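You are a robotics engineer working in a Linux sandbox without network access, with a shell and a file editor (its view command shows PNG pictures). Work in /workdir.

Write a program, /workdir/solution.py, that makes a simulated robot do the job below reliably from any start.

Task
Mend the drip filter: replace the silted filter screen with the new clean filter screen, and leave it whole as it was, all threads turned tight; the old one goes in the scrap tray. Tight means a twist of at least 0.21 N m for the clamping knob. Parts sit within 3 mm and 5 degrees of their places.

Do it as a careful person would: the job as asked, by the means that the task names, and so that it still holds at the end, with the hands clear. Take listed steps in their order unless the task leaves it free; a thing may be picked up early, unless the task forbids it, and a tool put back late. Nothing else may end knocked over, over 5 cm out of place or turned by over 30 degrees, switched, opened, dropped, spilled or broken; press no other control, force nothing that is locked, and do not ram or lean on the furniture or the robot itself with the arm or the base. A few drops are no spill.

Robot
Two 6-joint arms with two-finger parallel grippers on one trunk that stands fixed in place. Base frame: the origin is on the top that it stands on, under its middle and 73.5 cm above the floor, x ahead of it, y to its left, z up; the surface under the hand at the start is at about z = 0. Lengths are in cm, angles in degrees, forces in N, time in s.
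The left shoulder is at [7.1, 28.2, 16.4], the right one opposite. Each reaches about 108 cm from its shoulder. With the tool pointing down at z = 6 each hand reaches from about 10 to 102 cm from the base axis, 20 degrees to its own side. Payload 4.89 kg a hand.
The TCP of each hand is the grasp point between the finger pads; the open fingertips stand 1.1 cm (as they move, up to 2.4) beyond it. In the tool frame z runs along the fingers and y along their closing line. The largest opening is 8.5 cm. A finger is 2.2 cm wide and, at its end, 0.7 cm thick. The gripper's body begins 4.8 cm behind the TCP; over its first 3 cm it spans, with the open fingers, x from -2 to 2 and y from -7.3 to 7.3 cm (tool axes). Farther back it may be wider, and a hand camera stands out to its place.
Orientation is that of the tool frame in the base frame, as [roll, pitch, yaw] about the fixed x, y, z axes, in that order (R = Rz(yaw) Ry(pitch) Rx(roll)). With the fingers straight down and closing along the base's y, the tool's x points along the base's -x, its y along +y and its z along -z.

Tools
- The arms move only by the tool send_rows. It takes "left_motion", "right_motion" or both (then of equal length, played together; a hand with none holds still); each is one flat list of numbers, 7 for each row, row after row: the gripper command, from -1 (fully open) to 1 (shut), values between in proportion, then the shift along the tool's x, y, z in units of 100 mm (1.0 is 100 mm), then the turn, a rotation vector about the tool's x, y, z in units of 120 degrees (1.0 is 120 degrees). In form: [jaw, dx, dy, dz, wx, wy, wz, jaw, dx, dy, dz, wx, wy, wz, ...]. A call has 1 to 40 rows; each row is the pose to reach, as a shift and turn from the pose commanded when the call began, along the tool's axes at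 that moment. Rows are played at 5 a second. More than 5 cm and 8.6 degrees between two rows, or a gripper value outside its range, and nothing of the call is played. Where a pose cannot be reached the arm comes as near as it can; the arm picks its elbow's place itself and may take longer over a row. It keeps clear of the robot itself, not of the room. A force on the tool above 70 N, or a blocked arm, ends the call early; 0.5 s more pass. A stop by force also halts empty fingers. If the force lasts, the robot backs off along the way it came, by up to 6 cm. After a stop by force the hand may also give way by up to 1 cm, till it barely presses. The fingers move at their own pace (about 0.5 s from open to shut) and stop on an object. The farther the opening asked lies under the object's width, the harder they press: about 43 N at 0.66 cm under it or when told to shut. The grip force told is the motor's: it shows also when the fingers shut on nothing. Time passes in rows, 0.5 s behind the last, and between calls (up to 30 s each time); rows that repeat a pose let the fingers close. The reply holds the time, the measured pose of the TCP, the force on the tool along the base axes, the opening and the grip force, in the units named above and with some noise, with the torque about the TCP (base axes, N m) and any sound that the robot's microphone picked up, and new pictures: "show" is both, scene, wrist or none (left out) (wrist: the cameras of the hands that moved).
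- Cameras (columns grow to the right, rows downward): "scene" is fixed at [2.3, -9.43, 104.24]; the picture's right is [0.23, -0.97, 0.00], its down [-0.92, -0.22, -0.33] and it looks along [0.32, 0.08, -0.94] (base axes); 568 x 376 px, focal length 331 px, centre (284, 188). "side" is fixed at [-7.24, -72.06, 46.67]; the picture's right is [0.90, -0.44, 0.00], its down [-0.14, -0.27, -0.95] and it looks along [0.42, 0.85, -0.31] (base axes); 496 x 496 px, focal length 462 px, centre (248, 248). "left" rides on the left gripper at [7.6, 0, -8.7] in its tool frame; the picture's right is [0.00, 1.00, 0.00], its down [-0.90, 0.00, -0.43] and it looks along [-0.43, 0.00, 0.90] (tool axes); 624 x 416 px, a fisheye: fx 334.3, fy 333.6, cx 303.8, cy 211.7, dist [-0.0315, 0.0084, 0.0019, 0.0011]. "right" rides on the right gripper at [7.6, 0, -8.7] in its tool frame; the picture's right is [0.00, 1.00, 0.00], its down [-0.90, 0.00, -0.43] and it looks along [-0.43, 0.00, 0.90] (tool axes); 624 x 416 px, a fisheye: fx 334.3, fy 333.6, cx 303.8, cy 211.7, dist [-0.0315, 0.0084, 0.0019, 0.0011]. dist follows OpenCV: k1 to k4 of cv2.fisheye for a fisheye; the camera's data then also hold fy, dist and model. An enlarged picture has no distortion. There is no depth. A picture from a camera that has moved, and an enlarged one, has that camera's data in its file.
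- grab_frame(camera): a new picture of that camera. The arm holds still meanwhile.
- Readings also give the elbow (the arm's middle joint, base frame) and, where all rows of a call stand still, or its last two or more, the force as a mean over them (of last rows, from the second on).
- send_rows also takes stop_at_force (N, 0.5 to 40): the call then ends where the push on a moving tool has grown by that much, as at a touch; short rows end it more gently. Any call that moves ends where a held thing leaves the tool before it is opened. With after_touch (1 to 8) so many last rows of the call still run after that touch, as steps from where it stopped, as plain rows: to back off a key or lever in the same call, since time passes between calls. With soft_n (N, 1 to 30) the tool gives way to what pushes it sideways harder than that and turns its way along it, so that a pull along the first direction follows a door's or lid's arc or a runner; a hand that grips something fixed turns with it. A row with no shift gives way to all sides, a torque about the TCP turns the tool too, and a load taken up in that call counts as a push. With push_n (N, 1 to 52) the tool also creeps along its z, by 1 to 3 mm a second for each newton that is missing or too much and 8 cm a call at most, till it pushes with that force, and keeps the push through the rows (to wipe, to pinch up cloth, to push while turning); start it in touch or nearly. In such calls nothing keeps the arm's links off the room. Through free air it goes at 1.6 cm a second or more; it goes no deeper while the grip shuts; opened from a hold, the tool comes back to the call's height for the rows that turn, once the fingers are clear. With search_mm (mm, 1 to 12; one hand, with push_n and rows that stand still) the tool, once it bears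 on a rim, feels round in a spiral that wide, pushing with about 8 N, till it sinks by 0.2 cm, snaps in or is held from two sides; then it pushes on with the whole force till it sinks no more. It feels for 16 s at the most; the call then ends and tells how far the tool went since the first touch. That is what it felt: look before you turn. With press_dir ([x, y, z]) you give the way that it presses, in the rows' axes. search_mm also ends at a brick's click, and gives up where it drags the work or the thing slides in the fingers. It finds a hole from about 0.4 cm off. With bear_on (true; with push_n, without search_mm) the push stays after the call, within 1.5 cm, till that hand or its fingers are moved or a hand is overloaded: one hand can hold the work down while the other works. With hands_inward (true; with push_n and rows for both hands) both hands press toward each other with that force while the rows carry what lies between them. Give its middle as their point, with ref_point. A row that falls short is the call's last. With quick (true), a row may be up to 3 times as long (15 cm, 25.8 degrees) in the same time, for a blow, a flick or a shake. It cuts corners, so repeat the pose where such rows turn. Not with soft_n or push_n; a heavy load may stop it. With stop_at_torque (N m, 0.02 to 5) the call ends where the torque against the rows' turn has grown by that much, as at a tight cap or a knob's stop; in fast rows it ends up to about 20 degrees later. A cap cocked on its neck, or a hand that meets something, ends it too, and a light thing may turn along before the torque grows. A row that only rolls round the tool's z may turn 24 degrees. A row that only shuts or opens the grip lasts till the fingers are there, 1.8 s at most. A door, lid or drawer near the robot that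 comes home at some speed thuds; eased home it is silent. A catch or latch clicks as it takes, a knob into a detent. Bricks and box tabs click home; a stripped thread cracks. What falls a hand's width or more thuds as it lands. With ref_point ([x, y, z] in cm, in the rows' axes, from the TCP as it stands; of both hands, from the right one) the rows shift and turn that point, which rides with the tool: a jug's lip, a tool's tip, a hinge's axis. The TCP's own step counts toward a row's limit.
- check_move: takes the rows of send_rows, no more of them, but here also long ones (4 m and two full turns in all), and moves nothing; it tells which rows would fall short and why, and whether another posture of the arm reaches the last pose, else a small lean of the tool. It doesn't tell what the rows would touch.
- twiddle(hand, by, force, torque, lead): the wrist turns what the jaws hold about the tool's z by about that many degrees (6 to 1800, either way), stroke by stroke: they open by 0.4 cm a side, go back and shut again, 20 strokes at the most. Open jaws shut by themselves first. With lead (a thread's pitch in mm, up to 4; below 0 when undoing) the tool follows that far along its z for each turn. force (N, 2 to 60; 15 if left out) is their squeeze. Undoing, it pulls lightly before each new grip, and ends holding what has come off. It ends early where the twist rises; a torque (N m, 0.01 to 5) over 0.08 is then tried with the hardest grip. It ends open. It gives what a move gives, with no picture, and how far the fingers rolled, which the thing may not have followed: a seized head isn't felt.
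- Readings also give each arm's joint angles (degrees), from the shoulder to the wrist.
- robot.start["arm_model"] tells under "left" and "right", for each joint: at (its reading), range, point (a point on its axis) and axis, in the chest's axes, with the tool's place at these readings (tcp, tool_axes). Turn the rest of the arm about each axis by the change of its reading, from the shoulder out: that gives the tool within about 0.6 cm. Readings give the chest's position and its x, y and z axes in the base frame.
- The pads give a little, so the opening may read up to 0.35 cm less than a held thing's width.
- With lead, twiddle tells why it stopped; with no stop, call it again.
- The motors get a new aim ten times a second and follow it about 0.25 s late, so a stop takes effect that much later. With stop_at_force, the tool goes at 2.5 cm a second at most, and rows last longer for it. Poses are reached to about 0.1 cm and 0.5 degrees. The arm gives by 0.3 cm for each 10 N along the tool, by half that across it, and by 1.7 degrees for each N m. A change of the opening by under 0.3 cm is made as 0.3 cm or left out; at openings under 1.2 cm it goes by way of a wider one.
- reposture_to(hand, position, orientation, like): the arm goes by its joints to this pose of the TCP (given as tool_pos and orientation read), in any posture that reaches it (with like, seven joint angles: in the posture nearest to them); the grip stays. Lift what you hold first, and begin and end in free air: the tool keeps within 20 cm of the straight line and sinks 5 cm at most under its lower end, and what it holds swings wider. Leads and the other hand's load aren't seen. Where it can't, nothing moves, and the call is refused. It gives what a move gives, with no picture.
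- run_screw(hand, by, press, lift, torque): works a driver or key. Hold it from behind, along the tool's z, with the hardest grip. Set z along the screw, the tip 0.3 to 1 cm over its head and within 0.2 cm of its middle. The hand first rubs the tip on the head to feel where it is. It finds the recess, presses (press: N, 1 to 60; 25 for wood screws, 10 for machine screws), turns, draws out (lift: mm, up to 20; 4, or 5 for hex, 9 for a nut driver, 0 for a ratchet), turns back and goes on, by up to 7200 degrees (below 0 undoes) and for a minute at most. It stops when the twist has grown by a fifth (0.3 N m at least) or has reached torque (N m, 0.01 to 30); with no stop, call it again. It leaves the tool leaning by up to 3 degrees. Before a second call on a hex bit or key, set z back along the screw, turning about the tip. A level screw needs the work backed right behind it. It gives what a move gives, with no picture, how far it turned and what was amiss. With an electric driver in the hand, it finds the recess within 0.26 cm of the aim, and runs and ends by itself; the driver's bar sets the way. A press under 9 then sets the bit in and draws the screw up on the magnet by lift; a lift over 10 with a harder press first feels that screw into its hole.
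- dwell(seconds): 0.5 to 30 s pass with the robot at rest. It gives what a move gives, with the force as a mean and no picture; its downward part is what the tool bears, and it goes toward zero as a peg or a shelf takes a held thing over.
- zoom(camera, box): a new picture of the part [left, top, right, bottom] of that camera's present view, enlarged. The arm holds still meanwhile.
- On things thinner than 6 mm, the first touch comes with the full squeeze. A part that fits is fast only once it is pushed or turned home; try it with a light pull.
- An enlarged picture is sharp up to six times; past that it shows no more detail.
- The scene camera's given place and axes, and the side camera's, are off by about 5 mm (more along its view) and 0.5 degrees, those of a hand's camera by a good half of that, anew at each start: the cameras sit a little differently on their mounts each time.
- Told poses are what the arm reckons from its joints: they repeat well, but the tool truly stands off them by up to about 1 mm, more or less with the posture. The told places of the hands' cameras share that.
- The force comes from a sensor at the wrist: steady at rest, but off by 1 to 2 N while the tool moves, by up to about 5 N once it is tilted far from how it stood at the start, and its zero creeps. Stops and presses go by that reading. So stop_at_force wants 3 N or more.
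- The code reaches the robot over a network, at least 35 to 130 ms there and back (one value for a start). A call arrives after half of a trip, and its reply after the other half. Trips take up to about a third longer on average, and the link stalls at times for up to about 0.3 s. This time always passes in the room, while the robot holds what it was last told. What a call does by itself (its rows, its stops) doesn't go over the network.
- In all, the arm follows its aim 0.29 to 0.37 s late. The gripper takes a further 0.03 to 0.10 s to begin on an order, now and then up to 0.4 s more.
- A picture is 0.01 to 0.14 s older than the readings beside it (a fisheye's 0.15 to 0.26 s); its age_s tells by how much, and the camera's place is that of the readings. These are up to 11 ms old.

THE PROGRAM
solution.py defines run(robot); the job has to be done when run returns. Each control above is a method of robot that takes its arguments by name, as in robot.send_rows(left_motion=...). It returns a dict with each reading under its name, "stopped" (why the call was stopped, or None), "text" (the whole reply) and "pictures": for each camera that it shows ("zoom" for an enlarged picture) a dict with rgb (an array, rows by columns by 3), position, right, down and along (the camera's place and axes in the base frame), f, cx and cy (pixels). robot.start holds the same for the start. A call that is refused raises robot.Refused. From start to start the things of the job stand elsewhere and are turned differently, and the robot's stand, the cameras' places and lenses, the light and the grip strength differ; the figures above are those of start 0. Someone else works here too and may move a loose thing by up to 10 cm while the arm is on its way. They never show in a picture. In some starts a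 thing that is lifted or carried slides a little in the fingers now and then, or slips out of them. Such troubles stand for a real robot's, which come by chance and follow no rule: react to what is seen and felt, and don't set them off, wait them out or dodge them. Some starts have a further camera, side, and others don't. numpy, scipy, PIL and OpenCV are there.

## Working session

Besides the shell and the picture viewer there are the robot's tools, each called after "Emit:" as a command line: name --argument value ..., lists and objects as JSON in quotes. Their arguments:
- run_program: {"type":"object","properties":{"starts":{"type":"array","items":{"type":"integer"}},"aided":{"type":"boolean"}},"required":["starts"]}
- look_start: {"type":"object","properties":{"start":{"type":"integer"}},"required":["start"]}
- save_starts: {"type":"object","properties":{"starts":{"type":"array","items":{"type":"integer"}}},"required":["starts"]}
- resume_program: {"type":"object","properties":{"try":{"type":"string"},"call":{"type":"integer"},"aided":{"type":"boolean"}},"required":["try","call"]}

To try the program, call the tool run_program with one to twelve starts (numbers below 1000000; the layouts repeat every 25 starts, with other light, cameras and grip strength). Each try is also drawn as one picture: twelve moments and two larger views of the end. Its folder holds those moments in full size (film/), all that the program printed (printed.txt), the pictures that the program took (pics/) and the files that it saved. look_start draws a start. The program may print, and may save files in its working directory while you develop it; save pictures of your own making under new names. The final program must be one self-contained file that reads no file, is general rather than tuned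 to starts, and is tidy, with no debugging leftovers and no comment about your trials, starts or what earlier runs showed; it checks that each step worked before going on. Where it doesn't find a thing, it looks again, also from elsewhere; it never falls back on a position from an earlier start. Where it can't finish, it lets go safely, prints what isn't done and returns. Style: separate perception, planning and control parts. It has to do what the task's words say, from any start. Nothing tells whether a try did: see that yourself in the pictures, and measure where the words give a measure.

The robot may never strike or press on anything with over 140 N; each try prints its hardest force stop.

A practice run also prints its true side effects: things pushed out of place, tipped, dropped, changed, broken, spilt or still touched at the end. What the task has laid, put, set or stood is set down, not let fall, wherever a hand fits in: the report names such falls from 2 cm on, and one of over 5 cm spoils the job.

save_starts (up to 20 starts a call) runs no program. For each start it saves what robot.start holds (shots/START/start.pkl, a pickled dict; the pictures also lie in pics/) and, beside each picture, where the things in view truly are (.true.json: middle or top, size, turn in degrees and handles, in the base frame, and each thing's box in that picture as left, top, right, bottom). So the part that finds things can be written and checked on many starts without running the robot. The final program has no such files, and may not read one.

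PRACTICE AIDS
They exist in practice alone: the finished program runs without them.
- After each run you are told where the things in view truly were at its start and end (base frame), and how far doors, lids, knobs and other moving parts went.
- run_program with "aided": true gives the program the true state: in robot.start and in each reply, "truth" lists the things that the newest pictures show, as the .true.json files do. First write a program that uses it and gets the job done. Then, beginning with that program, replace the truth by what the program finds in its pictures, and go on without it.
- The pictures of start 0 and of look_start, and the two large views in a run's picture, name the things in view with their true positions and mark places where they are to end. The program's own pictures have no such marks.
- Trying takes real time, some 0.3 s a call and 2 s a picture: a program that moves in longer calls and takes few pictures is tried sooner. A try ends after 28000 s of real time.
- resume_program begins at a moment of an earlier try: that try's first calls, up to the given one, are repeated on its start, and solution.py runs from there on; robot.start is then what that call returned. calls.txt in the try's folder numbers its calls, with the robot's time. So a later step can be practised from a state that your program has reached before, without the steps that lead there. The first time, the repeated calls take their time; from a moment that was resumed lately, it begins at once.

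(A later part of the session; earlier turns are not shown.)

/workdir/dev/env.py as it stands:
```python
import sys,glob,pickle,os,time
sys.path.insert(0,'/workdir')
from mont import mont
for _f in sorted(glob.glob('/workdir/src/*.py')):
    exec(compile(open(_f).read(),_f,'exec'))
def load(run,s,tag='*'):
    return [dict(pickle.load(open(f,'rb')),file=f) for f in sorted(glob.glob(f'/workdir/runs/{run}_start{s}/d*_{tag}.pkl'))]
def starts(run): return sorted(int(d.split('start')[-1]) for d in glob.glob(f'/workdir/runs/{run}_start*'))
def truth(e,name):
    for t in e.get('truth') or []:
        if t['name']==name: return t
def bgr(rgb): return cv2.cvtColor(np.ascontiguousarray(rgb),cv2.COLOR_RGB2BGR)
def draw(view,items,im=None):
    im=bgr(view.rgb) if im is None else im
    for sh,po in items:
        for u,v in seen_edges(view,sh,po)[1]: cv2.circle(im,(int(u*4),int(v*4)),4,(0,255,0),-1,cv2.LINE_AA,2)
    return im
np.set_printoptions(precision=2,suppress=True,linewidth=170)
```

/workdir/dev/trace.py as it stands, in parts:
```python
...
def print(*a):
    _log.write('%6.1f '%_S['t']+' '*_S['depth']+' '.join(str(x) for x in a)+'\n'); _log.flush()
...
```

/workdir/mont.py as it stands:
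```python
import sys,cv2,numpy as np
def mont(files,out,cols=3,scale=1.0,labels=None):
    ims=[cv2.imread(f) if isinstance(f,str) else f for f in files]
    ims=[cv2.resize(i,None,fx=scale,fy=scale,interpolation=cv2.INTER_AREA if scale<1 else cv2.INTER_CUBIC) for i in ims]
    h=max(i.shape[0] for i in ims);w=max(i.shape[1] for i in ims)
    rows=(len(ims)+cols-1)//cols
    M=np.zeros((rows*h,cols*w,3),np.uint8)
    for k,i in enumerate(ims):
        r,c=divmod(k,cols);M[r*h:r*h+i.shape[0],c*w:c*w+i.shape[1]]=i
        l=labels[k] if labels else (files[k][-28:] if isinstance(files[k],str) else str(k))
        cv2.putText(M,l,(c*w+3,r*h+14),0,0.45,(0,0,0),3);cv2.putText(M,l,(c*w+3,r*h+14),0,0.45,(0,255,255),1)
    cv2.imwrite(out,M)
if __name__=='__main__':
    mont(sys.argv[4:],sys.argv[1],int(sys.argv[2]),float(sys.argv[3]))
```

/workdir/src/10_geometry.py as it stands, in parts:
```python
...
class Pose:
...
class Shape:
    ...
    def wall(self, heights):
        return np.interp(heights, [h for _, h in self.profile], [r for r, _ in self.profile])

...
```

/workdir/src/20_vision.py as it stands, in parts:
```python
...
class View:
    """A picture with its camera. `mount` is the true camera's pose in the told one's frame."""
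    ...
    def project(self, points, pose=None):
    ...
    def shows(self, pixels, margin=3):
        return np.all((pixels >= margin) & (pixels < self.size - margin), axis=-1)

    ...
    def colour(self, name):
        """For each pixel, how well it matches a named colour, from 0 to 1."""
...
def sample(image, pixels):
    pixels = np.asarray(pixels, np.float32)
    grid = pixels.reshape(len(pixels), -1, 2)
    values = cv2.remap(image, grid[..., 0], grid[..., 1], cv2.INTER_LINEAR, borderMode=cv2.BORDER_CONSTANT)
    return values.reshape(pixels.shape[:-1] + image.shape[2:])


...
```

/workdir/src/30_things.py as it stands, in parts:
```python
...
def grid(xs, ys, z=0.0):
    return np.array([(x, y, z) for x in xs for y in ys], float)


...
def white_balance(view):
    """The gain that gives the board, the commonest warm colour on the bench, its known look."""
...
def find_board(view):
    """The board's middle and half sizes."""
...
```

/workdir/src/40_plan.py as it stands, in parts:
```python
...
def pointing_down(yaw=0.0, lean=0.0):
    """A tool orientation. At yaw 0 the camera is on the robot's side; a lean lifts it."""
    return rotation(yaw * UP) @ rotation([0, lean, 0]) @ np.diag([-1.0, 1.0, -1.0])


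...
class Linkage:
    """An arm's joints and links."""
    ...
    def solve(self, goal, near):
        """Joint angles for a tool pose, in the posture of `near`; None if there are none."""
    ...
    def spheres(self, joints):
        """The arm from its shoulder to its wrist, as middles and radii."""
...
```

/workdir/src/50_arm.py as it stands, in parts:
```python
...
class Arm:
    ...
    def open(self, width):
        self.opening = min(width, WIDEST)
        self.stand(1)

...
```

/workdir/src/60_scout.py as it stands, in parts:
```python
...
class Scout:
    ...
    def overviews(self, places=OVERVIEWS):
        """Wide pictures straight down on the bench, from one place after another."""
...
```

```bash
cd /workdir && cat > dev/t23.py <<'EOF'
exec(open('/workdir/dev/env.py').read())
import json,sys,re
def load(f):
    p=json.load(open(f[:-4]+'.json')); p['rgb']=cv2.imread(f)[...,::-1].copy(); return p
seen={}
for d in sorted(glob.glob('/workdir/runs/*_start*')):
    s=int(d.split('start')[-1])
    fs=sorted(glob.glob(d+'/pics/0[01]?_left.png'))
    for f in fs[1:2]:
        p=load(f)
        if abs(p['position'][2]-52)<1: seen[s]=f
rows=[]
for s,f in seen.items():
    v=View(load(f)); c=sample(v.smooth,v.project(grid(np.arange(24,44,1.),np.arange(30,42,1.),0.9)))
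    rows.append((np.median(c,axis=0).round(),s))
for c,s in sorted(rows,key=lambda r:r[0].sum()): print(s,c,end=' | ')
print(); print(len(rows)); pickle.dump(seen,open('/workdir/dev/overviews.pkl','wb'))
print(len(glob.glob('/workdir/shots/*')))
EOF
python3 dev/t23.py
```

```text
15 [158. 121.  73.] | 16 [161. 125.  71.] | 2 [168. 130.  71.] | 14 [167. 134.  78.] | 114 [168. 140.  76.] | 6 [179. 137.  69.] | 217 [183. 135.  67.] | 10 [176. 143.  75.] | 22 [177. 139.  81.] | 34 [175. 141.  82.] | 121 [184. 142.  76.] | 219 [181. 145.  81.] | 123 [179. 143.  87.] | 326 [193. 144.  73.] | 18 [189. 147.  78.] | 25 [186. 150.  80.] | 9 [179. 150.  89.] | 35 [185. 149.  86.] | 116 [181. 151.  89.] | 29 [182. 154.  91.] | 212 [185. 154.  91.] | 329 [191. 155.  84.] | 119 [197. 153.  82.] | 33 [190. 153.  91.] | 32 [196. 157.  86.] | 28 [191. 158.  93.] | 12 [199. 157.  87.] | 7 [197. 160.  87.] | 222 [202. 157.  85.] | 117 [199. 159.  88.] | 216 [189. 162.  98.] | 213 [204. 162.  84.] | 30 [202. 160.  91.] | 36 [201. 160.  94.] | 325 [197. 162.  96.] | 11 [208. 164.  87.] | 112 [202. 163.  94.] | 115 [208. 163.  88.] | 333 [204. 161.  95.] | 21 [208. 163.  92.] | 324 [202. 163.  98.] | 17 [215. 162.  93.] | 118 [208. 165.  98.] | 214 [216. 166.  91.] | 327 [208. 170.  96.] | 334 [217. 170.  89.] | 331 [211. 173.  97.] | 220 [207. 175. 101.] | 335 [224. 172.  90.] | 120 [208. 179. 102.] | 13 [221. 175.  97.] | 113 [221. 179.  94.] | 218 [208. 179. 107.] | 332 [219. 172. 103.] | 0 [213. 178. 105.] | 223 [213. 176. 109.] | 4 [232. 176.  91.] | 215 [217. 178. 105.] | 27 [218. 177. 106.] | 124 [221. 180. 104.] | 3 [223. 182. 109.] | 221 [227. 183. 104.] | 5 [217. 184. 114.] | 8 [219. 190. 111.] | 328 [213. 188. 119.] | 23 [242. 185.  99.] | 1 [220. 190. 121.] | 26 [224. 192. 120.]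 | 31 [241. 200. 121.] | 19 [243. 202. 118.] | 20 [254. 223. 135.] | 330 [255. 255. 162.] | 
72
25
```

Emit:
save_starts --starts '[400,401,402,403,404,405,406,407,408,409,410,411,412,413,414,415,416,417,418,419]'

```text
shots/400: start.pkl, pics/000_scene.true.json, pics/000_right.true.json, pics/000_left.true.json, pics/000_side.true.json
shots/401: start.pkl, pics/000_scene.true.json, pics/000_right.true.json, pics/000_left.true.json, pics/000_side.true.json
shots/402: start.pkl, pics/000_scene.true.json, pics/000_right.true.json, pics/000_left.true.json, pics/000_side.true.json
shots/403: start.pkl, pics/000_scene.true.json, pics/000_right.true.json, pics/000_left.true.json, pics/000_side.true.json
shots/404: start.pkl, pics/000_scene.true.json, pics/000_right.true.json, pics/000_left.true.json, pics/000_side.true.json
shots/405: start.pkl, pics/000_scene.true.json, pics/000_right.true.json, pics/000_left.true.json, pics/000_side.true.json
shots/406: start.pkl, pics/000_scene.true.json, pics/000_right.true.json, pics/000_left.true.json, pics/000_side.true.json
shots/407: start.pkl, pics/000_scene.true.json, pics/000_right.true.json, pics/000_left.true.json, pics/000_side.true.json
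shots/408: start.pkl, pics/000_scene.true.json, pics/000_right.true.json, pics/000_left.true.json, pics/000_side.true.json
shots/409: start.pkl, pics/000_scene.true.json, pics/000_right.true.json, pics/000_left.true.json, pics/000_side.true.json
shots/410: start.pkl, pics/000_scene.true.json, pics/000_right.true.json, pics/000_left.true.json, pics/000_side.true.json
shots/411: start.pkl, pics/000_scene.true.json, pics/000_right.true.json, pics/000_left.true.json, pics/000_side.true.json
shots/412: start.pkl, pics/000_scene.true.json, pics/000_right.true.json, pics/000_left.true.json, pics/000_side.true.json
shots/413: start.pkl, pics/000_scene.true.json, pics/000_right.true.json, pics/000_left.true.json, pics/000_side.true.json
shots/414: start.pkl, pics/000_scene.true.json, pics/000_right.true.json, pics/000_left.true.json, pics/000_side.true.json
shots/415: start.pkl, pics/000_scene.true.json, pics/000_right.true.json, pics/000_left.true.json, pics/000_side.true.json
shots/416: start.pkl, pics/000_scene.true.json, pics/000_right.true.json, pics/000_left.true.json, pics/000_side.true.json
shots/417: start.pkl, pics/000_scene.true.json, pics/000_right.true.json, pics/000_left.true.json, pics/000_side.true.json
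shots/418: start.pkl, pics/000_scene.true.json, pics/000_right.true.json, pics/000_left.true.json, pics/000_side.true.json
shots/419: start.pkl, pics/000_scene.true.json, pics/000_right.true.json, pics/000_left.true.json, pics/000_side.true.json
```

```bash
cd /workdir; ls shots | tr '\n' ' '; ls shots/400; python3 mont.py v/z330.png 8 0.3 $(ls runs/028_start330/pics/*_zoom.png | sort -V | awk 'NR%2==1' | head -24)
```

```text
0 1 10 11 12 13 14 15 16 17 18 19 2 20 21 22 23 24 3 4 400 401 402 403 404 405 406 407 408 409 410 411 412 413 414 415 416 417 418 419 5 6 7 8 9 pics
start.pkl
```

View /workdir/v/z330.png

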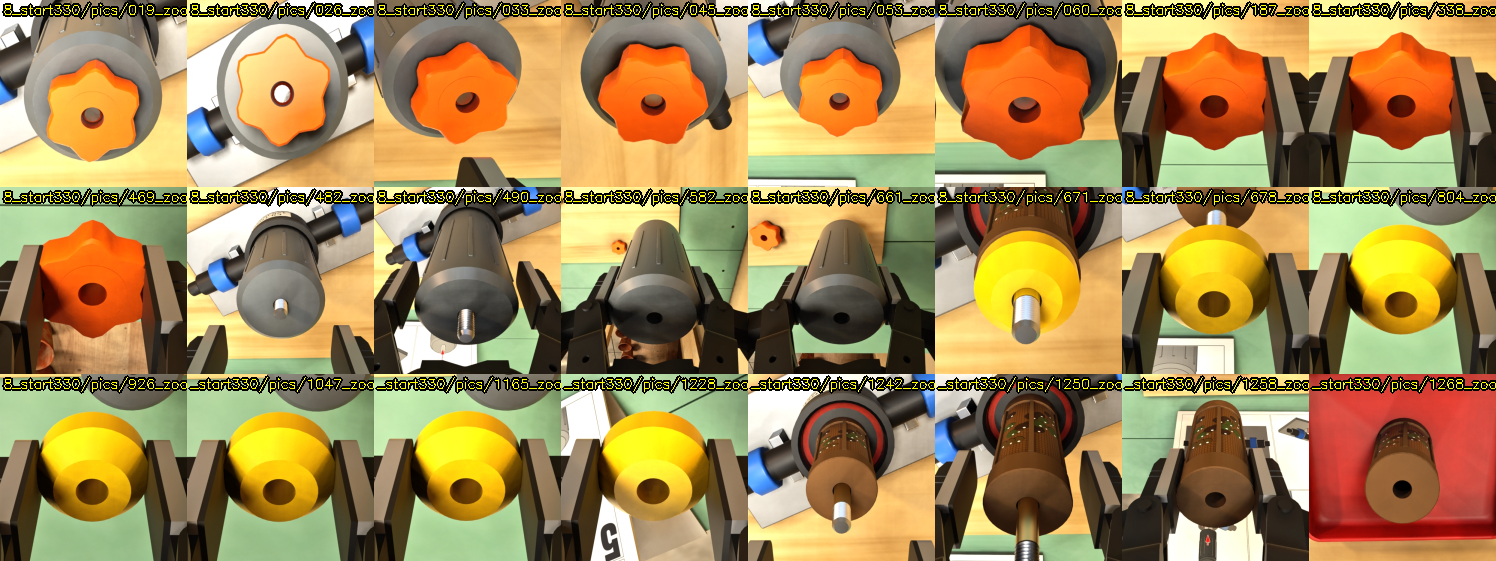

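Emit:
save_starts --starts '[420,421,422,423,424,425,426,427,428,429,430,431,432,433,434,435,436,437,438,439]'

```text
shots/420: start.pkl, pics/000_scene.true.json, pics/000_right.true.json, pics/000_left.true.json, pics/000_side.true.json
shots/421: start.pkl, pics/000_scene.true.json, pics/000_right.true.json, pics/000_left.true.json, pics/000_side.true.json
shots/422: start.pkl, pics/000_scene.true.json, pics/000_right.true.json, pics/000_left.true.json, pics/000_side.true.json
shots/423: start.pkl, pics/000_scene.true.json, pics/000_right.true.json, pics/000_left.true.json, pics/000_side.true.json
shots/424: start.pkl, pics/000_scene.true.json, pics/000_right.true.json, pics/000_left.true.json, pics/000_side.true.json
shots/425: start.pkl, pics/000_scene.true.json, pics/000_right.true.json, pics/000_left.true.json, pics/000_side.true.json
shots/426: start.pkl, pics/000_scene.true.json, pics/000_right.true.json, pics/000_left.true.json, pics/000_side.true.json
shots/427: start.pkl, pics/000_scene.true.json, pics/000_right.true.json, pics/000_left.true.json, pics/000_side.true.json
shots/428: start.pkl, pics/000_scene.true.json, pics/000_right.true.json, pics/000_left.true.json, pics/000_side.true.json
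shots/429: start.pkl, pics/000_scene.true.json, pics/000_right.true.json, pics/000_left.true.json, pics/000_side.true.json
shots/430: start.pkl, pics/000_scene.true.json, pics/000_right.true.json, pics/000_left.true.json, pics/000_side.true.json
shots/431: start.pkl, pics/000_scene.true.json, pics/000_right.true.json, pics/000_left.true.json, pics/000_side.true.json
shots/432: start.pkl, pics/000_scene.true.json, pics/000_right.true.json, pics/000_left.true.json, pics/000_side.true.json
shots/433: start.pkl, pics/000_scene.true.json, pics/000_right.true.json, pics/000_left.true.json, pics/000_side.true.json
shots/434: start.pkl, pics/000_scene.true.json, pics/000_right.true.json, pics/000_left.true.json, pics/000_side.true.json
shots/435: start.pkl, pics/000_scene.true.json, pics/000_right.true.json, pics/000_left.true.json, pics/000_side.true.json
shots/436: start.pkl, pics/000_scene.true.json, pics/000_right.true.json, pics/000_left.true.json, pics/000_side.true.json
shots/437: start.pkl, pics/000_scene.true.json, pics/000_right.true.json, pics/000_left.true.json, pics/000_side.true.json
shots/438: start.pkl, pics/000_scene.true.json, pics/000_right.true.json, pics/000_left.true.json, pics/000_side.true.json
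shots/439: start.pkl, pics/000_scene.true.json, pics/000_right.true.json, pics/000_left.true.json, pics/000_side.true.json
```

Emit:
save_starts --starts '[440,441,442,443,444,445,446,447,448,449,450,451,452,453,454,455,456,457,458,459]'

```text
shots/440: start.pkl, pics/000_scene.true.json, pics/000_right.true.json, pics/000_left.true.json, pics/000_side.true.json
shots/441: start.pkl, pics/000_scene.true.json, pics/000_right.true.json, pics/000_left.true.json, pics/000_side.true.json
shots/442: start.pkl, pics/000_scene.true.json, pics/000_right.true.json, pics/000_left.true.json, pics/000_side.true.json
shots/443: start.pkl, pics/000_scene.true.json, pics/000_right.true.json, pics/000_left.true.json, pics/000_side.true.json
shots/444: start.pkl, pics/000_scene.true.json, pics/000_right.true.json, pics/000_left.true.json, pics/000_side.true.json
shots/445: start.pkl, pics/000_scene.true.json, pics/000_right.true.json, pics/000_left.true.json, pics/000_side.true.json
shots/446: start.pkl, pics/000_scene.true.json, pics/000_right.true.json, pics/000_left.true.json, pics/000_side.true.json
shots/447: start.pkl, pics/000_scene.true.json, pics/000_right.true.json, pics/000_left.true.json, pics/000_side.true.json
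shots/448: start.pkl, pics/000_scene.true.json, pics/000_right.true.json, pics/000_left.true.json, pics/000_side.true.json
shots/449: start.pkl, pics/000_scene.true.json, pics/000_right.true.json, pics/000_left.true.json, pics/000_side.true.json
shots/450: start.pkl, pics/000_scene.true.json, pics/000_right.true.json, pics/000_left.true.json, pics/000_side.true.json
shots/451: start.pkl, pics/000_scene.true.json, pics/000_right.true.json, pics/000_left.true.json, pics/000_side.true.json
shots/452: start.pkl, pics/000_scene.true.json, pics/000_right.true.json, pics/000_left.true.json, pics/000_side.true.json
shots/453: start.pkl, pics/000_scene.true.json, pics/000_right.true.json, pics/000_left.true.json, pics/000_side.true.json
shots/454: start.pkl, pics/000_scene.true.json, pics/000_right.true.json, pics/000_left.true.json, pics/000_side.true.json
shots/455: start.pkl, pics/000_scene.true.json, pics/000_right.true.json, pics/000_left.true.json, pics/000_side.true.json
shots/456: start.pkl, pics/000_scene.true.json, pics/000_right.true.json, pics/000_left.true.json, pics/000_side.true.json
shots/457: start.pkl, pics/000_scene.true.json, pics/000_right.true.json, pics/000_left.true.json, pics/000_side.true.json
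shots/458: start.pkl, pics/000_scene.true.json, pics/000_right.true.json, pics/000_left.true.json, pics/000_side.true.json
shots/459: start.pkl, pics/000_scene.true.json, pics/000_right.true.json, pics/000_left.true.json, pics/000_side.true.json
```

Emit:
save_starts --starts '[460,461,462,463,464,465,466,467,468,469,470,471,472,473,474,475,476,477,478,479]'

```text
shots/460: start.pkl, pics/000_scene.true.json, pics/000_right.true.json, pics/000_left.true.json, pics/000_side.true.json
shots/461: start.pkl, pics/000_scene.true.json, pics/000_right.true.json, pics/000_left.true.json, pics/000_side.true.json
shots/462: start.pkl, pics/000_scene.true.json, pics/000_right.true.json, pics/000_left.true.json, pics/000_side.true.json
shots/463: start.pkl, pics/000_scene.true.json, pics/000_right.true.json, pics/000_left.true.json, pics/000_side.true.json
shots/464: start.pkl, pics/000_scene.true.json, pics/000_right.true.json, pics/000_left.true.json, pics/000_side.true.json
shots/465: start.pkl, pics/000_scene.true.json, pics/000_right.true.json, pics/000_left.true.json, pics/000_side.true.json
shots/466: start.pkl, pics/000_scene.true.json, pics/000_right.true.json, pics/000_left.true.json, pics/000_side.true.json
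shots/467: start.pkl, pics/000_scene.true.json, pics/000_right.true.json, pics/000_left.true.json, pics/000_side.true.json
shots/468: start.pkl, pics/000_scene.true.json, pics/000_right.true.json, pics/000_left.true.json, pics/000_side.true.json
shots/469: start.pkl, pics/000_scene.true.json, pics/000_right.true.json, pics/000_left.true.json, pics/000_side.true.json
shots/470: start.pkl, pics/000_scene.true.json, pics/000_right.true.json, pics/000_left.true.json, pics/000_side.true.json
shots/471: start.pkl, pics/000_scene.true.json, pics/000_right.true.json, pics/000_left.true.json, pics/000_side.true.json
shots/472: start.pkl, pics/000_scene.true.json, pics/000_right.true.json, pics/000_left.true.json, pics/000_side.true.json
shots/473: start.pkl, pics/000_scene.true.json, pics/000_right.true.json, pics/000_left.true.json, pics/000_side.true.json
shots/474: start.pkl, pics/000_scene.true.json, pics/000_right.true.json, pics/000_left.true.json, pics/000_side.true.json
shots/475: start.pkl, pics/000_scene.true.json, pics/000_right.true.json, pics/000_left.true.json, pics/000_side.true.json
shots/476: start.pkl, pics/000_scene.true.json, pics/000_right.true.json, pics/000_left.true.json, pics/000_side.true.json
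shots/477: start.pkl, pics/000_scene.true.json, pics/000_right.true.json, pics/000_left.true.json, pics/000_side.true.json
shots/478: start.pkl, pics/000_scene.true.json, pics/000_right.true.json, pics/000_left.true.json, pics/000_side.true.json
shots/479: start.pkl, pics/000_scene.true.json, pics/000_right.true.json, pics/000_left.true.json, pics/000_side.true.json
```

Emit:
save_starts --starts '[480,481,482,483,484,485,486,487,488,489,490,491,492,493,494,495,496,497,498,499]'

```text
shots/480: start.pkl, pics/000_scene.true.json, pics/000_right.true.json, pics/000_left.true.json, pics/000_side.true.json
shots/481: start.pkl, pics/000_scene.true.json, pics/000_right.true.json, pics/000_left.true.json, pics/000_side.true.json
shots/482: start.pkl, pics/000_scene.true.json, pics/000_right.true.json, pics/000_left.true.json, pics/000_side.true.json
shots/483: start.pkl, pics/000_scene.true.json, pics/000_right.true.json, pics/000_left.true.json, pics/000_side.true.json
shots/484: start.pkl, pics/000_scene.true.json, pics/000_right.true.json, pics/000_left.true.json, pics/000_side.true.json
shots/485: start.pkl, pics/000_scene.true.json, pics/000_right.true.json, pics/000_left.true.json, pics/000_side.true.json
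shots/486: start.pkl, pics/000_scene.true.json, pics/000_right.true.json, pics/000_left.true.json, pics/000_side.true.json
shots/487: start.pkl, pics/000_scene.true.json, pics/000_right.true.json, pics/000_left.true.json, pics/000_side.true.json
shots/488: start.pkl, pics/000_scene.true.json, pics/000_right.true.json, pics/000_left.true.json, pics/000_side.true.json
shots/489: start.pkl, pics/000_scene.true.json, pics/000_right.true.json, pics/000_left.true.json, pics/000_side.true.json
shots/490: start.pkl, pics/000_scene.true.json, pics/000_right.true.json, pics/000_left.true.json, pics/000_side.true.json
shots/491: start.pkl, pics/000_scene.true.json, pics/000_right.true.json, pics/000_left.true.json, pics/000_side.true.json
shots/492: start.pkl, pics/000_scene.true.json, pics/000_right.true.json, pics/000_left.true.json, pics/000_side.true.json
shots/493: start.pkl, pics/000_scene.true.json, pics/000_right.true.json, pics/000_left.true.json, pics/000_side.true.json
shots/494: start.pkl, pics/000_scene.true.json, pics/000_right.true.json, pics/000_left.true.json, pics/000_side.true.json
shots/495: start.pkl, pics/000_scene.true.json, pics/000_right.true.json, pics/000_left.true.json, pics/000_side.true.json
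shots/496: start.pkl, pics/000_scene.true.json, pics/000_right.true.json, pics/000_left.true.json, pics/000_side.true.json
shots/497: start.pkl, pics/000_scene.true.json, pics/000_right.true.json, pics/000_left.true.json, pics/000_side.true.json
shots/498: start.pkl, pics/000_scene.true.json, pics/000_right.true.json, pics/000_left.true.json, pics/000_side.true.json
shots/499: start.pkl, pics/000_scene.true.json, pics/000_right.true.json, pics/000_left.true.json, pics/000_side.true.json
```

Emit:
save_starts --starts '[500,501,502,503,504,505,506,507,508,509,510,511,512,513,514,515,516,517,518,519]'

```text
shots/500: start.pkl, pics/000_scene.true.json, pics/000_right.true.json, pics/000_left.true.json, pics/000_side.true.json
shots/501: start.pkl, pics/000_scene.true.json, pics/000_right.true.json, pics/000_left.true.json, pics/000_side.true.json
shots/502: start.pkl, pics/000_scene.true.json, pics/000_right.true.json, pics/000_left.true.json, pics/000_side.true.json
shots/503: start.pkl, pics/000_scene.true.json, pics/000_right.true.json, pics/000_left.true.json, pics/000_side.true.json
shots/504: start.pkl, pics/000_scene.true.json, pics/000_right.true.json, pics/000_left.true.json, pics/000_side.true.json
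shots/505: start.pkl, pics/000_scene.true.json, pics/000_right.true.json, pics/000_left.true.json, pics/000_side.true.json
shots/506: start.pkl, pics/000_scene.true.json, pics/000_right.true.json, pics/000_left.true.json, pics/000_side.true.json
shots/507: start.pkl, pics/000_scene.true.json, pics/000_right.true.json, pics/000_left.true.json, pics/000_side.true.json
shots/508: start.pkl, pics/000_scene.true.json, pics/000_right.true.json, pics/000_left.true.json, pics/000_side.true.json
shots/509: start.pkl, pics/000_scene.true.json, pics/000_right.true.json, pics/000_left.true.json, pics/000_side.true.json
shots/510: start.pkl, pics/000_scene.true.json, pics/000_right.true.json, pics/000_left.true.json, pics/000_side.true.json
shots/511: start.pkl, pics/000_scene.true.json, pics/000_right.true.json, pics/000_left.true.json, pics/000_side.true.json
shots/512: start.pkl, pics/000_scene.true.json, pics/000_right.true.json, pics/000_left.true.json, pics/000_side.true.json
shots/513: start.pkl, pics/000_scene.true.json, pics/000_right.true.json, pics/000_left.true.json, pics/000_side.true.json
shots/514: start.pkl, pics/000_scene.true.json, pics/000_right.true.json, pics/000_left.true.json, pics/000_side.true.json
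shots/515: start.pkl, pics/000_scene.true.json, pics/000_right.true.json, pics/000_left.true.json, pics/000_side.true.json
shots/516: start.pkl, pics/000_scene.true.json, pics/000_right.true.json, pics/000_left.true.json, pics/000_side.true.json
shots/517: start.pkl, pics/000_scene.true.json, pics/000_right.true.json, pics/000_left.true.json, pics/000_side.true.json
shots/518: start.pkl, pics/000_scene.true.json, pics/000_right.true.json, pics/000_left.true.json, pics/000_side.true.json
shots/519: start.pkl, pics/000_scene.true.json, pics/000_right.true.json, pics/000_left.true.json, pics/000_side.true.json
```

```bash
cd /workdir && cat > dev/t24.py <<'EOF'
exec(open('/workdir/dev/env.py').read())
rows=[]
for d in glob.glob('/workdir/shots/[0-9]*'):
    st=pickle.load(open(d+'/start.pkl','rb')); s=int(d.split('/')[-1]); r=[s]
    for cam in ('left','right'):
        v=View(st['pictures'][cam]); px=v.project(grid(np.arange(22,46,1.),np.arange(-10,42,1.),0.9)); px=px[v.shows(px)]
        r.append(np.median(sample(v.smooth,px),axis=0).round().astype(int) if len(px)>60 else np.zeros(3,int))
    rows.append(r)
for k,nm in((1,'left'),(2,'right')):
    R=sorted([r for r in rows if r[k].sum()],key=lambda r:r[k].sum())
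    print(nm,len(R),'dark',[(r[0],r[k].tolist()) for r in R[:7]]); print(' bright',[(r[0],r[k].tolist()) for r in R[-12:]]); print(' median',R[len(R)//2][k])
R=sorted([r for r in rows if r[1].sum() and r[1].max()<250],key=lambda r:r[1][0]/r[1][2])
print('cool',[(r[0],r[1].tolist()) for r in R[:5]],'\nwarm',[(r[0],r[1].tolist()) for r in R[-5:]])
R=sorted(R,key=lambda r:r[1][0]/r[1][1])
print('greenish',[(r[0],r[1].tolist()) for r in R[:4]],'\nreddish',[(r[0],r[1].tolist()) for r in R[-4:]])
EOF
python3 dev/t24.py
```

```text
left 145 dark [(450, [155, 131, 100]), (465, [168, 138, 82]), (10, [168, 140, 80]), (23, [161, 138, 95]), (436, [171, 138, 86]), (432, [178, 140, 78]), (22, [174, 137, 89])]
 bright [(4, [254, 204, 117]), (3, [238, 207, 140]), (424, [241, 209, 140]), (430, [252, 206, 132]), (413, [248, 208, 137]), (426, [248, 210, 137]), (428, [253, 216, 142]), (8, [245, 223, 145]), (455, [254, 220, 140]), (19, [254, 226, 149]), (466, [253, 229, 152]), (20, [254, 231, 153])]
 median [209 171 103]
right 142 dark [(432, [170, 130, 71]), (515, [189, 109, 86]), (440, [183, 122, 87]), (16, [173, 136, 83]), (11, [181, 146, 78]), (475, [175, 139, 94]), (447, [181, 141, 86])]
 bright [(453, [226, 199, 125]), (484, [237, 196, 120]), (445, [238, 199, 123]), (488, [243, 199, 126]), (19, [246, 204, 127]), (452, [237, 208, 136]), (516, [246, 209, 131]), (3, [253, 207, 130]), (5, [250, 209, 140]), (405, [254, 221, 128]), (466, [253, 223, 152]), (451, [255, 255, 199])]
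 median [217 166  89]
cool [(454, [185, 175, 126]), (450, [155, 131, 100]), (420, [160, 152, 103]), (471, [209, 192, 133]), (483, [192, 175, 122])] 
warm [(504, [215, 165, 98]), (18, [203, 159, 90]), (443, [193, 149, 85]), (432, [178, 140, 78]), (438, [188, 143, 81])]
greenish [(420, [160, 152, 103]), (454, [185, 175, 126]), (471, [209, 192, 133]), (483, [192, 175, 122])] 
reddish [(504, [215, 165, 98]), (419, [206, 158, 94]), (438, [188, 143, 81]), (500, [190, 142, 90])]
```

```bash
cd /workdir && cat > dev/t25.py <<'EOF'
exec(open('/workdir/dev/env.py').read())
ims=[];lab=[]
for s,c in((451,'right'),(466,'right'),(450,'left'),(420,'left'),(454,'left'),(438,'left')):
    st=pickle.load(open(f'/workdir/shots/{s}/start.pkl','rb')); ims.append(bgr(st['pictures'][c]['rgb'])); lab.append(f'{s} {c}')
mont(ims,'/workdir/v/ext.png',3,0.85,lab)
import json
for f in('runs/028_start330/pics/009_left.png','runs/028_start330/pics/012_left.png'):
    im=cv2.GaussianBlur(cv2.imread(f)[...,::-1].astype(np.float32),(0,0),1.5)
    pts={'runs/028_start330/pics/009_left.png':dict(w1=(200,120),w2=(500,130),w3=(520,250),w4=(220,260),w5=(130,130),green=(250,50),green2=(450,320),plate=(310,215),tray=(135,225),knob=(368,150),blue=(163,68),wall=(612,200)),
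         'runs/028_start330/pics/012_left.png':dict(w1=(260,200),w2=(330,180),w3=(560,180),w4=(330,330),green=(300,110),green2=(450,120),tray=(230,310),blue=(255,135))}[f]
    print({k:im[v,u].round().astype(int).tolist() for k,(u,v) in pts.items()})
EOF
python3 dev/t25.py
python3 - <<'EOF'
import json,glob,numpy as np
S=[]
for f in glob.glob('/workdir/shots/[0-9]*/start.pkl')[:0]: pass
import os
print(os.listdir('/workdir/shots/pics')[:8])
EOF
```

```text
{'w1': [255, 255, 223], 'w2': [255, 243, 138], 'w3': [254, 233, 127], 'w4': [254, 255, 174], 'w5': [255, 255, 198], 'green': [251, 255, 232], 'green2': [192, 187, 179], 'plate': [255, 255, 255], 'tray': [254, 89, 72], 'knob': [255, 255, 187], 'blue': [132, 219, 254], 'wall': [255, 224, 138]}
{'w1': [255, 255, 202], 'w2': [255, 255, 190], 'w3': [255, 214, 110], 'w4': [254, 223, 136], 'green': [253, 255, 239], 'green2': [241, 255, 230], 'tray': [255, 76, 65], 'blue': [158, 223, 246]}Traceback (most recent call last):
  File "<stdin>", line 5, in <module>
FileNotFoundError: [Errno 2] No such file or directory: '/workdir/shots/pics'
```

View /workdir/v/ext.png

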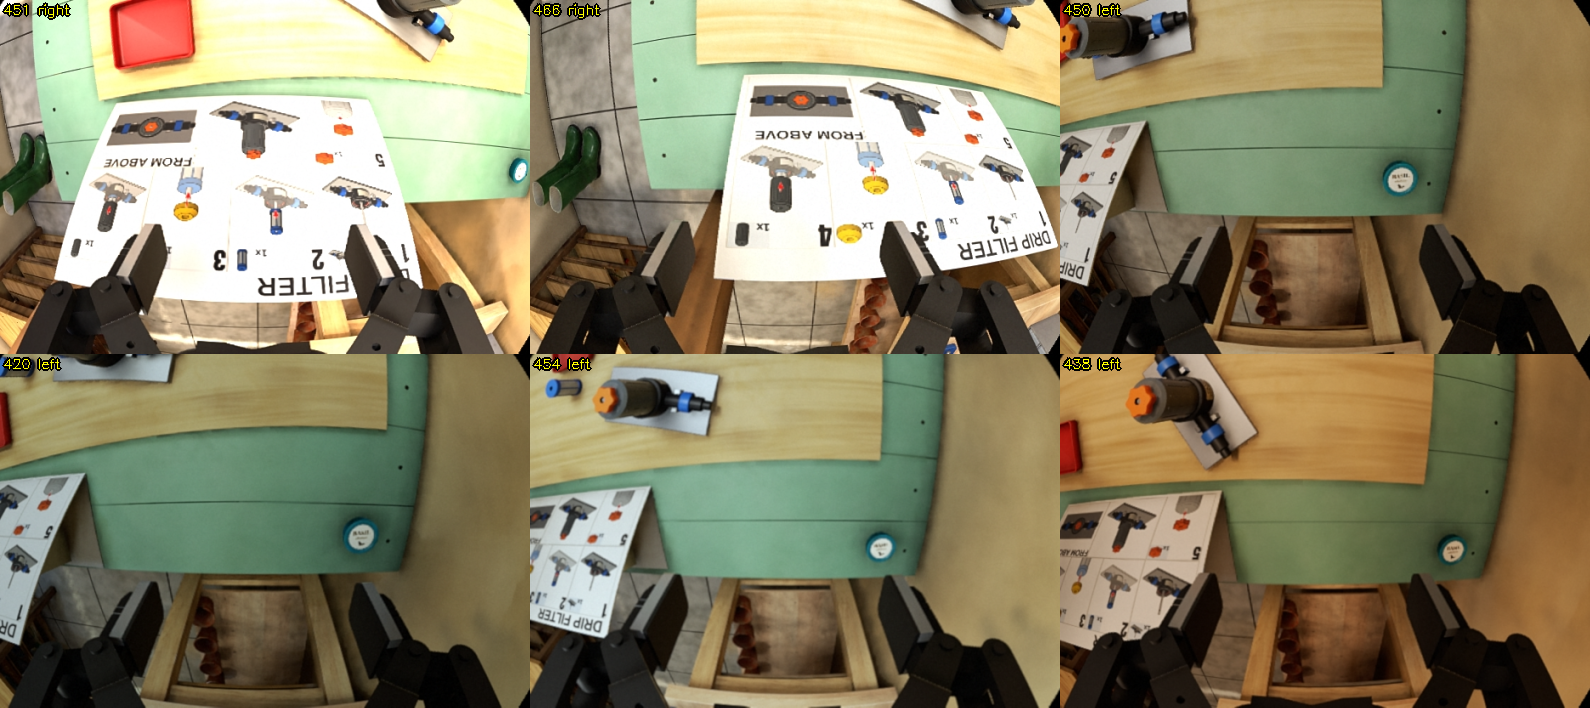

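```bash
cd /workdir && cp -r src src_bak2 && cat > dev/t26.py <<'EOF'
exec(open('/workdir/dev/env.py').read())
import json,re
def loadp(f):
    p=json.load(open(f[:-4]+'.json')); p['rgb']=cv2.imread(f)[...,::-1].copy(); return p
B={}
for f in glob.glob('/workdir/shots/*/pics/000_scene.true.json')+glob.glob('/workdir/pics/*scene.true.json'):
    T=json.load(open(f)); T=T if isinstance(T,list) else T.get('things',T)
    for t in T:
        if t['name']=='filter parts board': B[tuple(t.get('centre') or t.get('middle'))]=(t.get('size'),t.get('yaw'))
print(len(B), {str(v[0]) for v in B.values()}); print(np.min(list(B),axis=0),np.max(list(B),axis=0))
seen=pickle.load(open('/workdir/dev/overviews.pkl','rb')); out={}
for s,f in sorted(seen.items()):
    if s==330: continue
    v=View(loadp(f)); v=View(loadp(f),None,white_balance(v)); b,h=find_board(v)
    xs,ys=np.arange(20,56,1.),np.arange(40,90,.5)
    g=sample(v.colour('green'),v.project(grid(xs,ys).reshape(len(xs),len(ys),3))).mean(axis=0)
    out.setdefault(s%25,[]).append((s,float(ys[np.nonzero(g>0.4)[0].max()]),np.sort(h).round(1).tolist()))
for k,v in sorted(out.items()): print(k,[x[1] for x in v],v[0][2])
EOF
python3 dev/t26.py 2>&1 | tail -30; grep -h "set_down" runs/024_*/log.txt | head -3 | cut -c1-200
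```

```text
25 {'[86.0, 34.0, 0.9]'}
[30.2  3.7  0.5] [36.3 18.2  0.5]
0 [69.5, 68.0, 67.5] [17.3, 43.2]
1 [70.0, 69.0, 69.5] [17.2, 43.3]
2 [69.0, 68.5, 69.0] [17.1, 42.9]
3 [69.0, 69.0, 69.0] [17.3, 43.5]
4 [68.5, 67.5, 68.0] [17.1, 42.9]
5 [69.0, 68.5] [17.3, 43.6]
6 [69.0, 70.0, 69.0] [17.2, 43.1]
7 [68.0, 70.0, 69.0] [17.2, 43.5]
8 [70.0, 68.5, 70.5] [17.2, 43.3]
9 [65.0, 64.5, 63.5] [17.4, 43.8]
10 [69.0, 68.0, 69.0] [17.1, 43.0]
11 [68.5, 69.5] [17.0, 42.9]
12 [69.0, 68.0, 70.0] [17.3, 43.6]
13 [64.0, 63.5, 63.0] [17.2, 43.2]
14 [68.5, 68.0, 69.5] [16.9, 42.7]
15 [68.5, 68.5, 68.0] [17.0, 43.0]
16 [69.0, 68.5, 68.5] [17.1, 43.2]
17 [63.5, 63.5, 64.0] [17.0, 43.0]
18 [69.5, 68.0, 70.0] [17.3, 43.4]
19 [70.0, 69.0, 69.5] [17.5, 43.7]
20 [69.5, 68.5, 68.5] [17.3, 43.5]
21 [70.0, 68.0, 68.5] [17.2, 43.3]
22 [69.5, 70.0] [17.1, 43.1]
23 [69.0, 70.0, 69.0] [17.2, 43.2]
24 [69.5, 68.5] [17.1, 43.0]
 142.6 set_down
 186.2 set_down
 220.6 set_down
```

```bash
cd /workdir && cat dev/trace.py; cat dev/x6.py; cat dev/sub.py
```

```text
# ---- dev tracing
import pickle as _pk, time as _time, traceback as _tb
np.set_printoptions(precision=2,suppress=True,linewidth=200)
_log=open('log.txt','w'); _S=dict(t=0,n=0,truth={},depth=0)
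def print(*a):
    _log.write('%6.1f '%_S['t']+' '*_S['depth']+' '.join(str(x) for x in a)+'\n'); _log.flush()
_TN={'clamping knob':'clamping knob','housing':'filter housing','pressure cone':'pressure cone','clean screen':'clean filter screen','silted screen':'silted filter screen','rod':'filter head'}
def _err(shape,pose):
    t=_S['truth'].get(_TN.get(shape.name))
    if not t: return ''
    return 'err %s true tilt %s'%(shape.middle(pose)-t['centre'],t['tilt'])
class _Robot:
    def __init__(s,r): s._r=r; s.start=r.start
    def __getattr__(s,k):
        f=getattr(s._r,k)
        if k=='Refused': return f
        def g(**kw):
            r=f(**kw); _S['t']=r.get('clock',_S['t']); _S['last']=r
            if r.get('pictures'):
                _S['truth']={t['name']:t for t in r.get('truth',[])}; _S['n']+=1
                j=_S['job']
                _pk.dump(dict(pic=list(r['pictures'].values())[0],truth=r.get('truth'),tool=(j.arm.pose.p,j.arm.pose.R),gain=j.scout.eye.gain,mount=j.scout.eye.mount and (j.scout.eye.mount.p,j.scout.eye.mount.R),head=j.bench.head and (j.bench.head.p,j.bench.head.R)),open('d%03d_%s.pkl'%(_S['n'],k),'wb'))
            if k=='send_rows' and r['stopped'] and 'left_motion' in kw: print('  stop:',r['stopped'][11:40],r['left_tool_pos'],r['left_contact_force'],r['left_moment'],r['left_gripper_width'])
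            return r
        return g
def _wrap(cls,name,after=None):
    f=getattr(cls,name)
    def g(self,*a,**k):
        if not after: print(name,*[x.name for x in a if isinstance(x,Shape)]); _S['depth']+=1
        try: r=f(self,*a,**k)
        finally:
            if not after: _S['depth']-=1
        if after: print(name,after(self,r,*a))
        return r
    setattr(cls,name,g)
def _wrapf(name,after):
    f=globals()[name]
    def g(*a,**k):
        r=f(*a,**k); t=after(r,*a)
        if t: print(name,t)
        return r
    globals()[name]=g
_wrapf('fit_near',lambda r,v,sh,*a: v.dist is None and '#%d %s %.2f %s tilt %.1f %s'%(_S['n'],sh.name,r.score,sh.middle(r.pose),r.pose.tilt,_err(sh,r.pose)))
_wrapf('fit_held',lambda r,v,sh,tool,ex: '#%d %s %.2f moved %s swing %.1f tilt %.1f %s'%(_S['n'],sh.name,r.score,tool.R.T@(sh.middle(r.pose)-sh.middle(ex)),angle_between(r.pose.axis,ex.axis),r.pose.tilt,_err(sh,r.pose)))
_wrapf('solve_mount',lambda r,s,g: len(s)==8 and '%s %s %s err %.3f'%(r[0].p,rotation_vector(r[0].R),r[1],r[2]))
_wrapf('sightings',lambda r,v,sh,*a: '#%d %s '%(_S['n'],sh.name)+' '.join('%s'%(sh.middle(f).round(1)) for f in r[:3])+' true %s'%(_S['truth'].get(_TN[sh.name]) or {}).get('centre'))
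_wrapf('find_plan',lambda r,*a: '#%d %s'%(_S['n'],r and (r.p,round(heading_of(r.R[:,0])))))
_wrapf('find_leaflet',lambda r,*a: str(r))
for _m in 'pick_up set_down put_on_rod unscrew start_thread run_down tighten recover'.split(): _wrap(Fitter,_m)
_wrap(Fitter,'shut_on',lambda s,r,p:'w %.2f F %s'%(s.arm.width,s.arm.force))
_wrap(Fitter,'stroke',lambda s,r,*a:'%s F %s M %s'%(s.arm.pose.p,s.arm.force,s.arm.moment))
_wrap(Fitter,'lower_to',lambda s,r,*a:'%s underside %s rod %s F %s'%(r,s.pilot.load_pose.p,s.bench.head.p[:2],s.arm.force))
_wrap(Arm,'twist_to',lambda s,r,n:'%s rolled %s'%(r,_S['last'].get('fingers rolled')))
_wrapf('fit_anyhow',lambda r,v,sh,*a: '#%d %s %.2f ev %.0f col %.2f %s tilt %.1f hd %.0f %s'%(_S['n'],sh.name,r.score,r.evidence,max(colour_share(x,sh,r.pose)[0] for x in v),sh.middle(r.pose),r.pose.tilt,heading_of(r.pose.axis),_err(sh,r.pose)))
_wrap(Scout,'is_bare_board',lambda s,r,p,*a:'%s %s'%(p,r))
def run(robot):
    r=_Robot(robot); j=_S['job']=Job(r); j.robot=r
    try: DEV(j) if 'DEV' in globals() else j.do()
    except Exception: print(_tb.format_exc())
def DEV(j):
    a,P=j.arm,j.pilot
    rng=np.random.default_rng(int(a.pose.p[0]*100+j.spare_arm.pose.p[1]*1000)%100000+SEED)
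    lifts=dict(n=0); chosen={int(rng.choice([1,6])),int(rng.choice([3,4])),int(rng.choice([0,2,5,7]))}; print('DROPS at',chosen)
    seen=set(); lift=Fitter.lift
    def mylift(s):
        lift(s); part=P.load
        key=(part.name,SILTED not in j.bench.stack and part is not SILTED)
        if key in seen: return
        seen.add(key); lifts['n']+=1
        if lifts['n']-1 not in chosen: return
        goal=None
        for _ in range(200):
            place=np.array([rng.uniform(24,44),rng.uniform(-12,32),24 if part.is_long else 22.0])
            if gap(j.bench.obstacles(),at_height(place,4))<7: continue
            try: goal=P.planner.roomiest((Pose(place,pointing_down(y,rng.uniform(55,85) if part.is_long else 85)) for y in rng.permutation([0,30,-30,60,-60,90,-90])),6.0); break
            except Trouble: pass
        if goal is None: return
        P.travel(goal); a.open(8); j.robot.dwell(seconds=2); a.shut()
        print('FORCED DROP',part.name,a.pose.p)
        raise Slipped('forced')
    Fitter.lift=mylift
    j.do()
SEED=0
def sub(f,a,b,n=1):
    s=open(f).read(); assert s.count(a)>=1,(f,a); open(f,'w').write(s.replace(a,b) if n==0 else s.replace(a,b,n))
```

```bash
cd /workdir && grep -h "is_bare_board" runs/024_*/log.txt runs/022_*/log.txt | grep True | sed 's/.*\[\(.*\)\].*/\1/' | awk '{printf "%d,%d ",$1,$2}'; echo; cat > dev/t27.py <<'EOF'
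exec(open('/workdir/dev/env.py').read())
st=pickle.load(open('/workdir/shots/450/start.pkl','rb')); v=View(st['pictures']['left']); im=bgr(v.rgb)
for y,col in((68,(0,0,255)),(72,(0,255,0)),(76,(255,0,0)),(80,(0,255,255))):
    for u,w in v.project(grid(np.arange(60,170,6.),[y],-73.5)): cv2.circle(im,(int(u),int(w)),1,col,-1)
cv2.imwrite('/workdir/v/wall.png',cv2.resize(im[150:380,330:560],None,fx=3,fy=3,interpolation=cv2.INTER_CUBIC))
L=Linkage(st,'left'); j0=np.array(st['left_joint angles'])
for x in (22,32,45,58):
    print(x,[(y,None if (j:=L.solve(Pose(np.array([x,y,8.]),pointing_down()),j0)) is None else round(float((L.spheres(j)[0][:,1]+L.spheres(j)[1]).max()))) for y in (30,40,45,50,55)])
EOF
python3 dev/t27.py
```

```text
46,26 37,32 43,-7 29,21 43,-6 39,27 39,0 33,39 43,51 41,41 31,47 43,9 24,19 34,29 48,27 40,18 36,6 38,38 23,20 33,27 47,25 29,27 42,-1 41,32 32,41 44,40 22,-8 24,0 46,30 36,41 33,-2 45,35 35,42 44,1 21,14 40,27 28,29 25,-18 20,19 20,19 33,38 44,-2 24,-1 33,38 42,47 42,47 42,25 30,29 18,20 42,39 29,-10 25,-10 25,-10 25,-10 25,-10 46,25 35,34 43,-7 45,15 31,-8 31,-8 23,-8 33,23 41,-8 41,-8 23,17 43,29 33,23 41,-8 41,-8 23,17 27,-10 45,29 33,35 24,-22 45,41 47,0 25,27 40,41 30,49 45,23 43,9 30,49 45,23 40,41 40,41 45,31 35,41 47,43 47,43 23,-9 23,-9 23,-9 44,1 20,19 36,39 36,39 43,-3 43,-3 43,50 43,50 43,50 33,-16 33,-16 46,23 37,33 37,33 24,-2 32,-8 20,19 36,29 43,0 43,0 
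22 [(30, 47), (40, 46), (45, 47), (50, 49), (55, 53)]
32 [(30, 48), (40, 52), (45, 55), (50, 57), (55, 60)]
45 [(30, 48), (40, 55), (45, 58), (50, 61), (55, 64)]
58 [(30, 48), (40, 56), (45, 59), (50, 63), (55, 67)]
```

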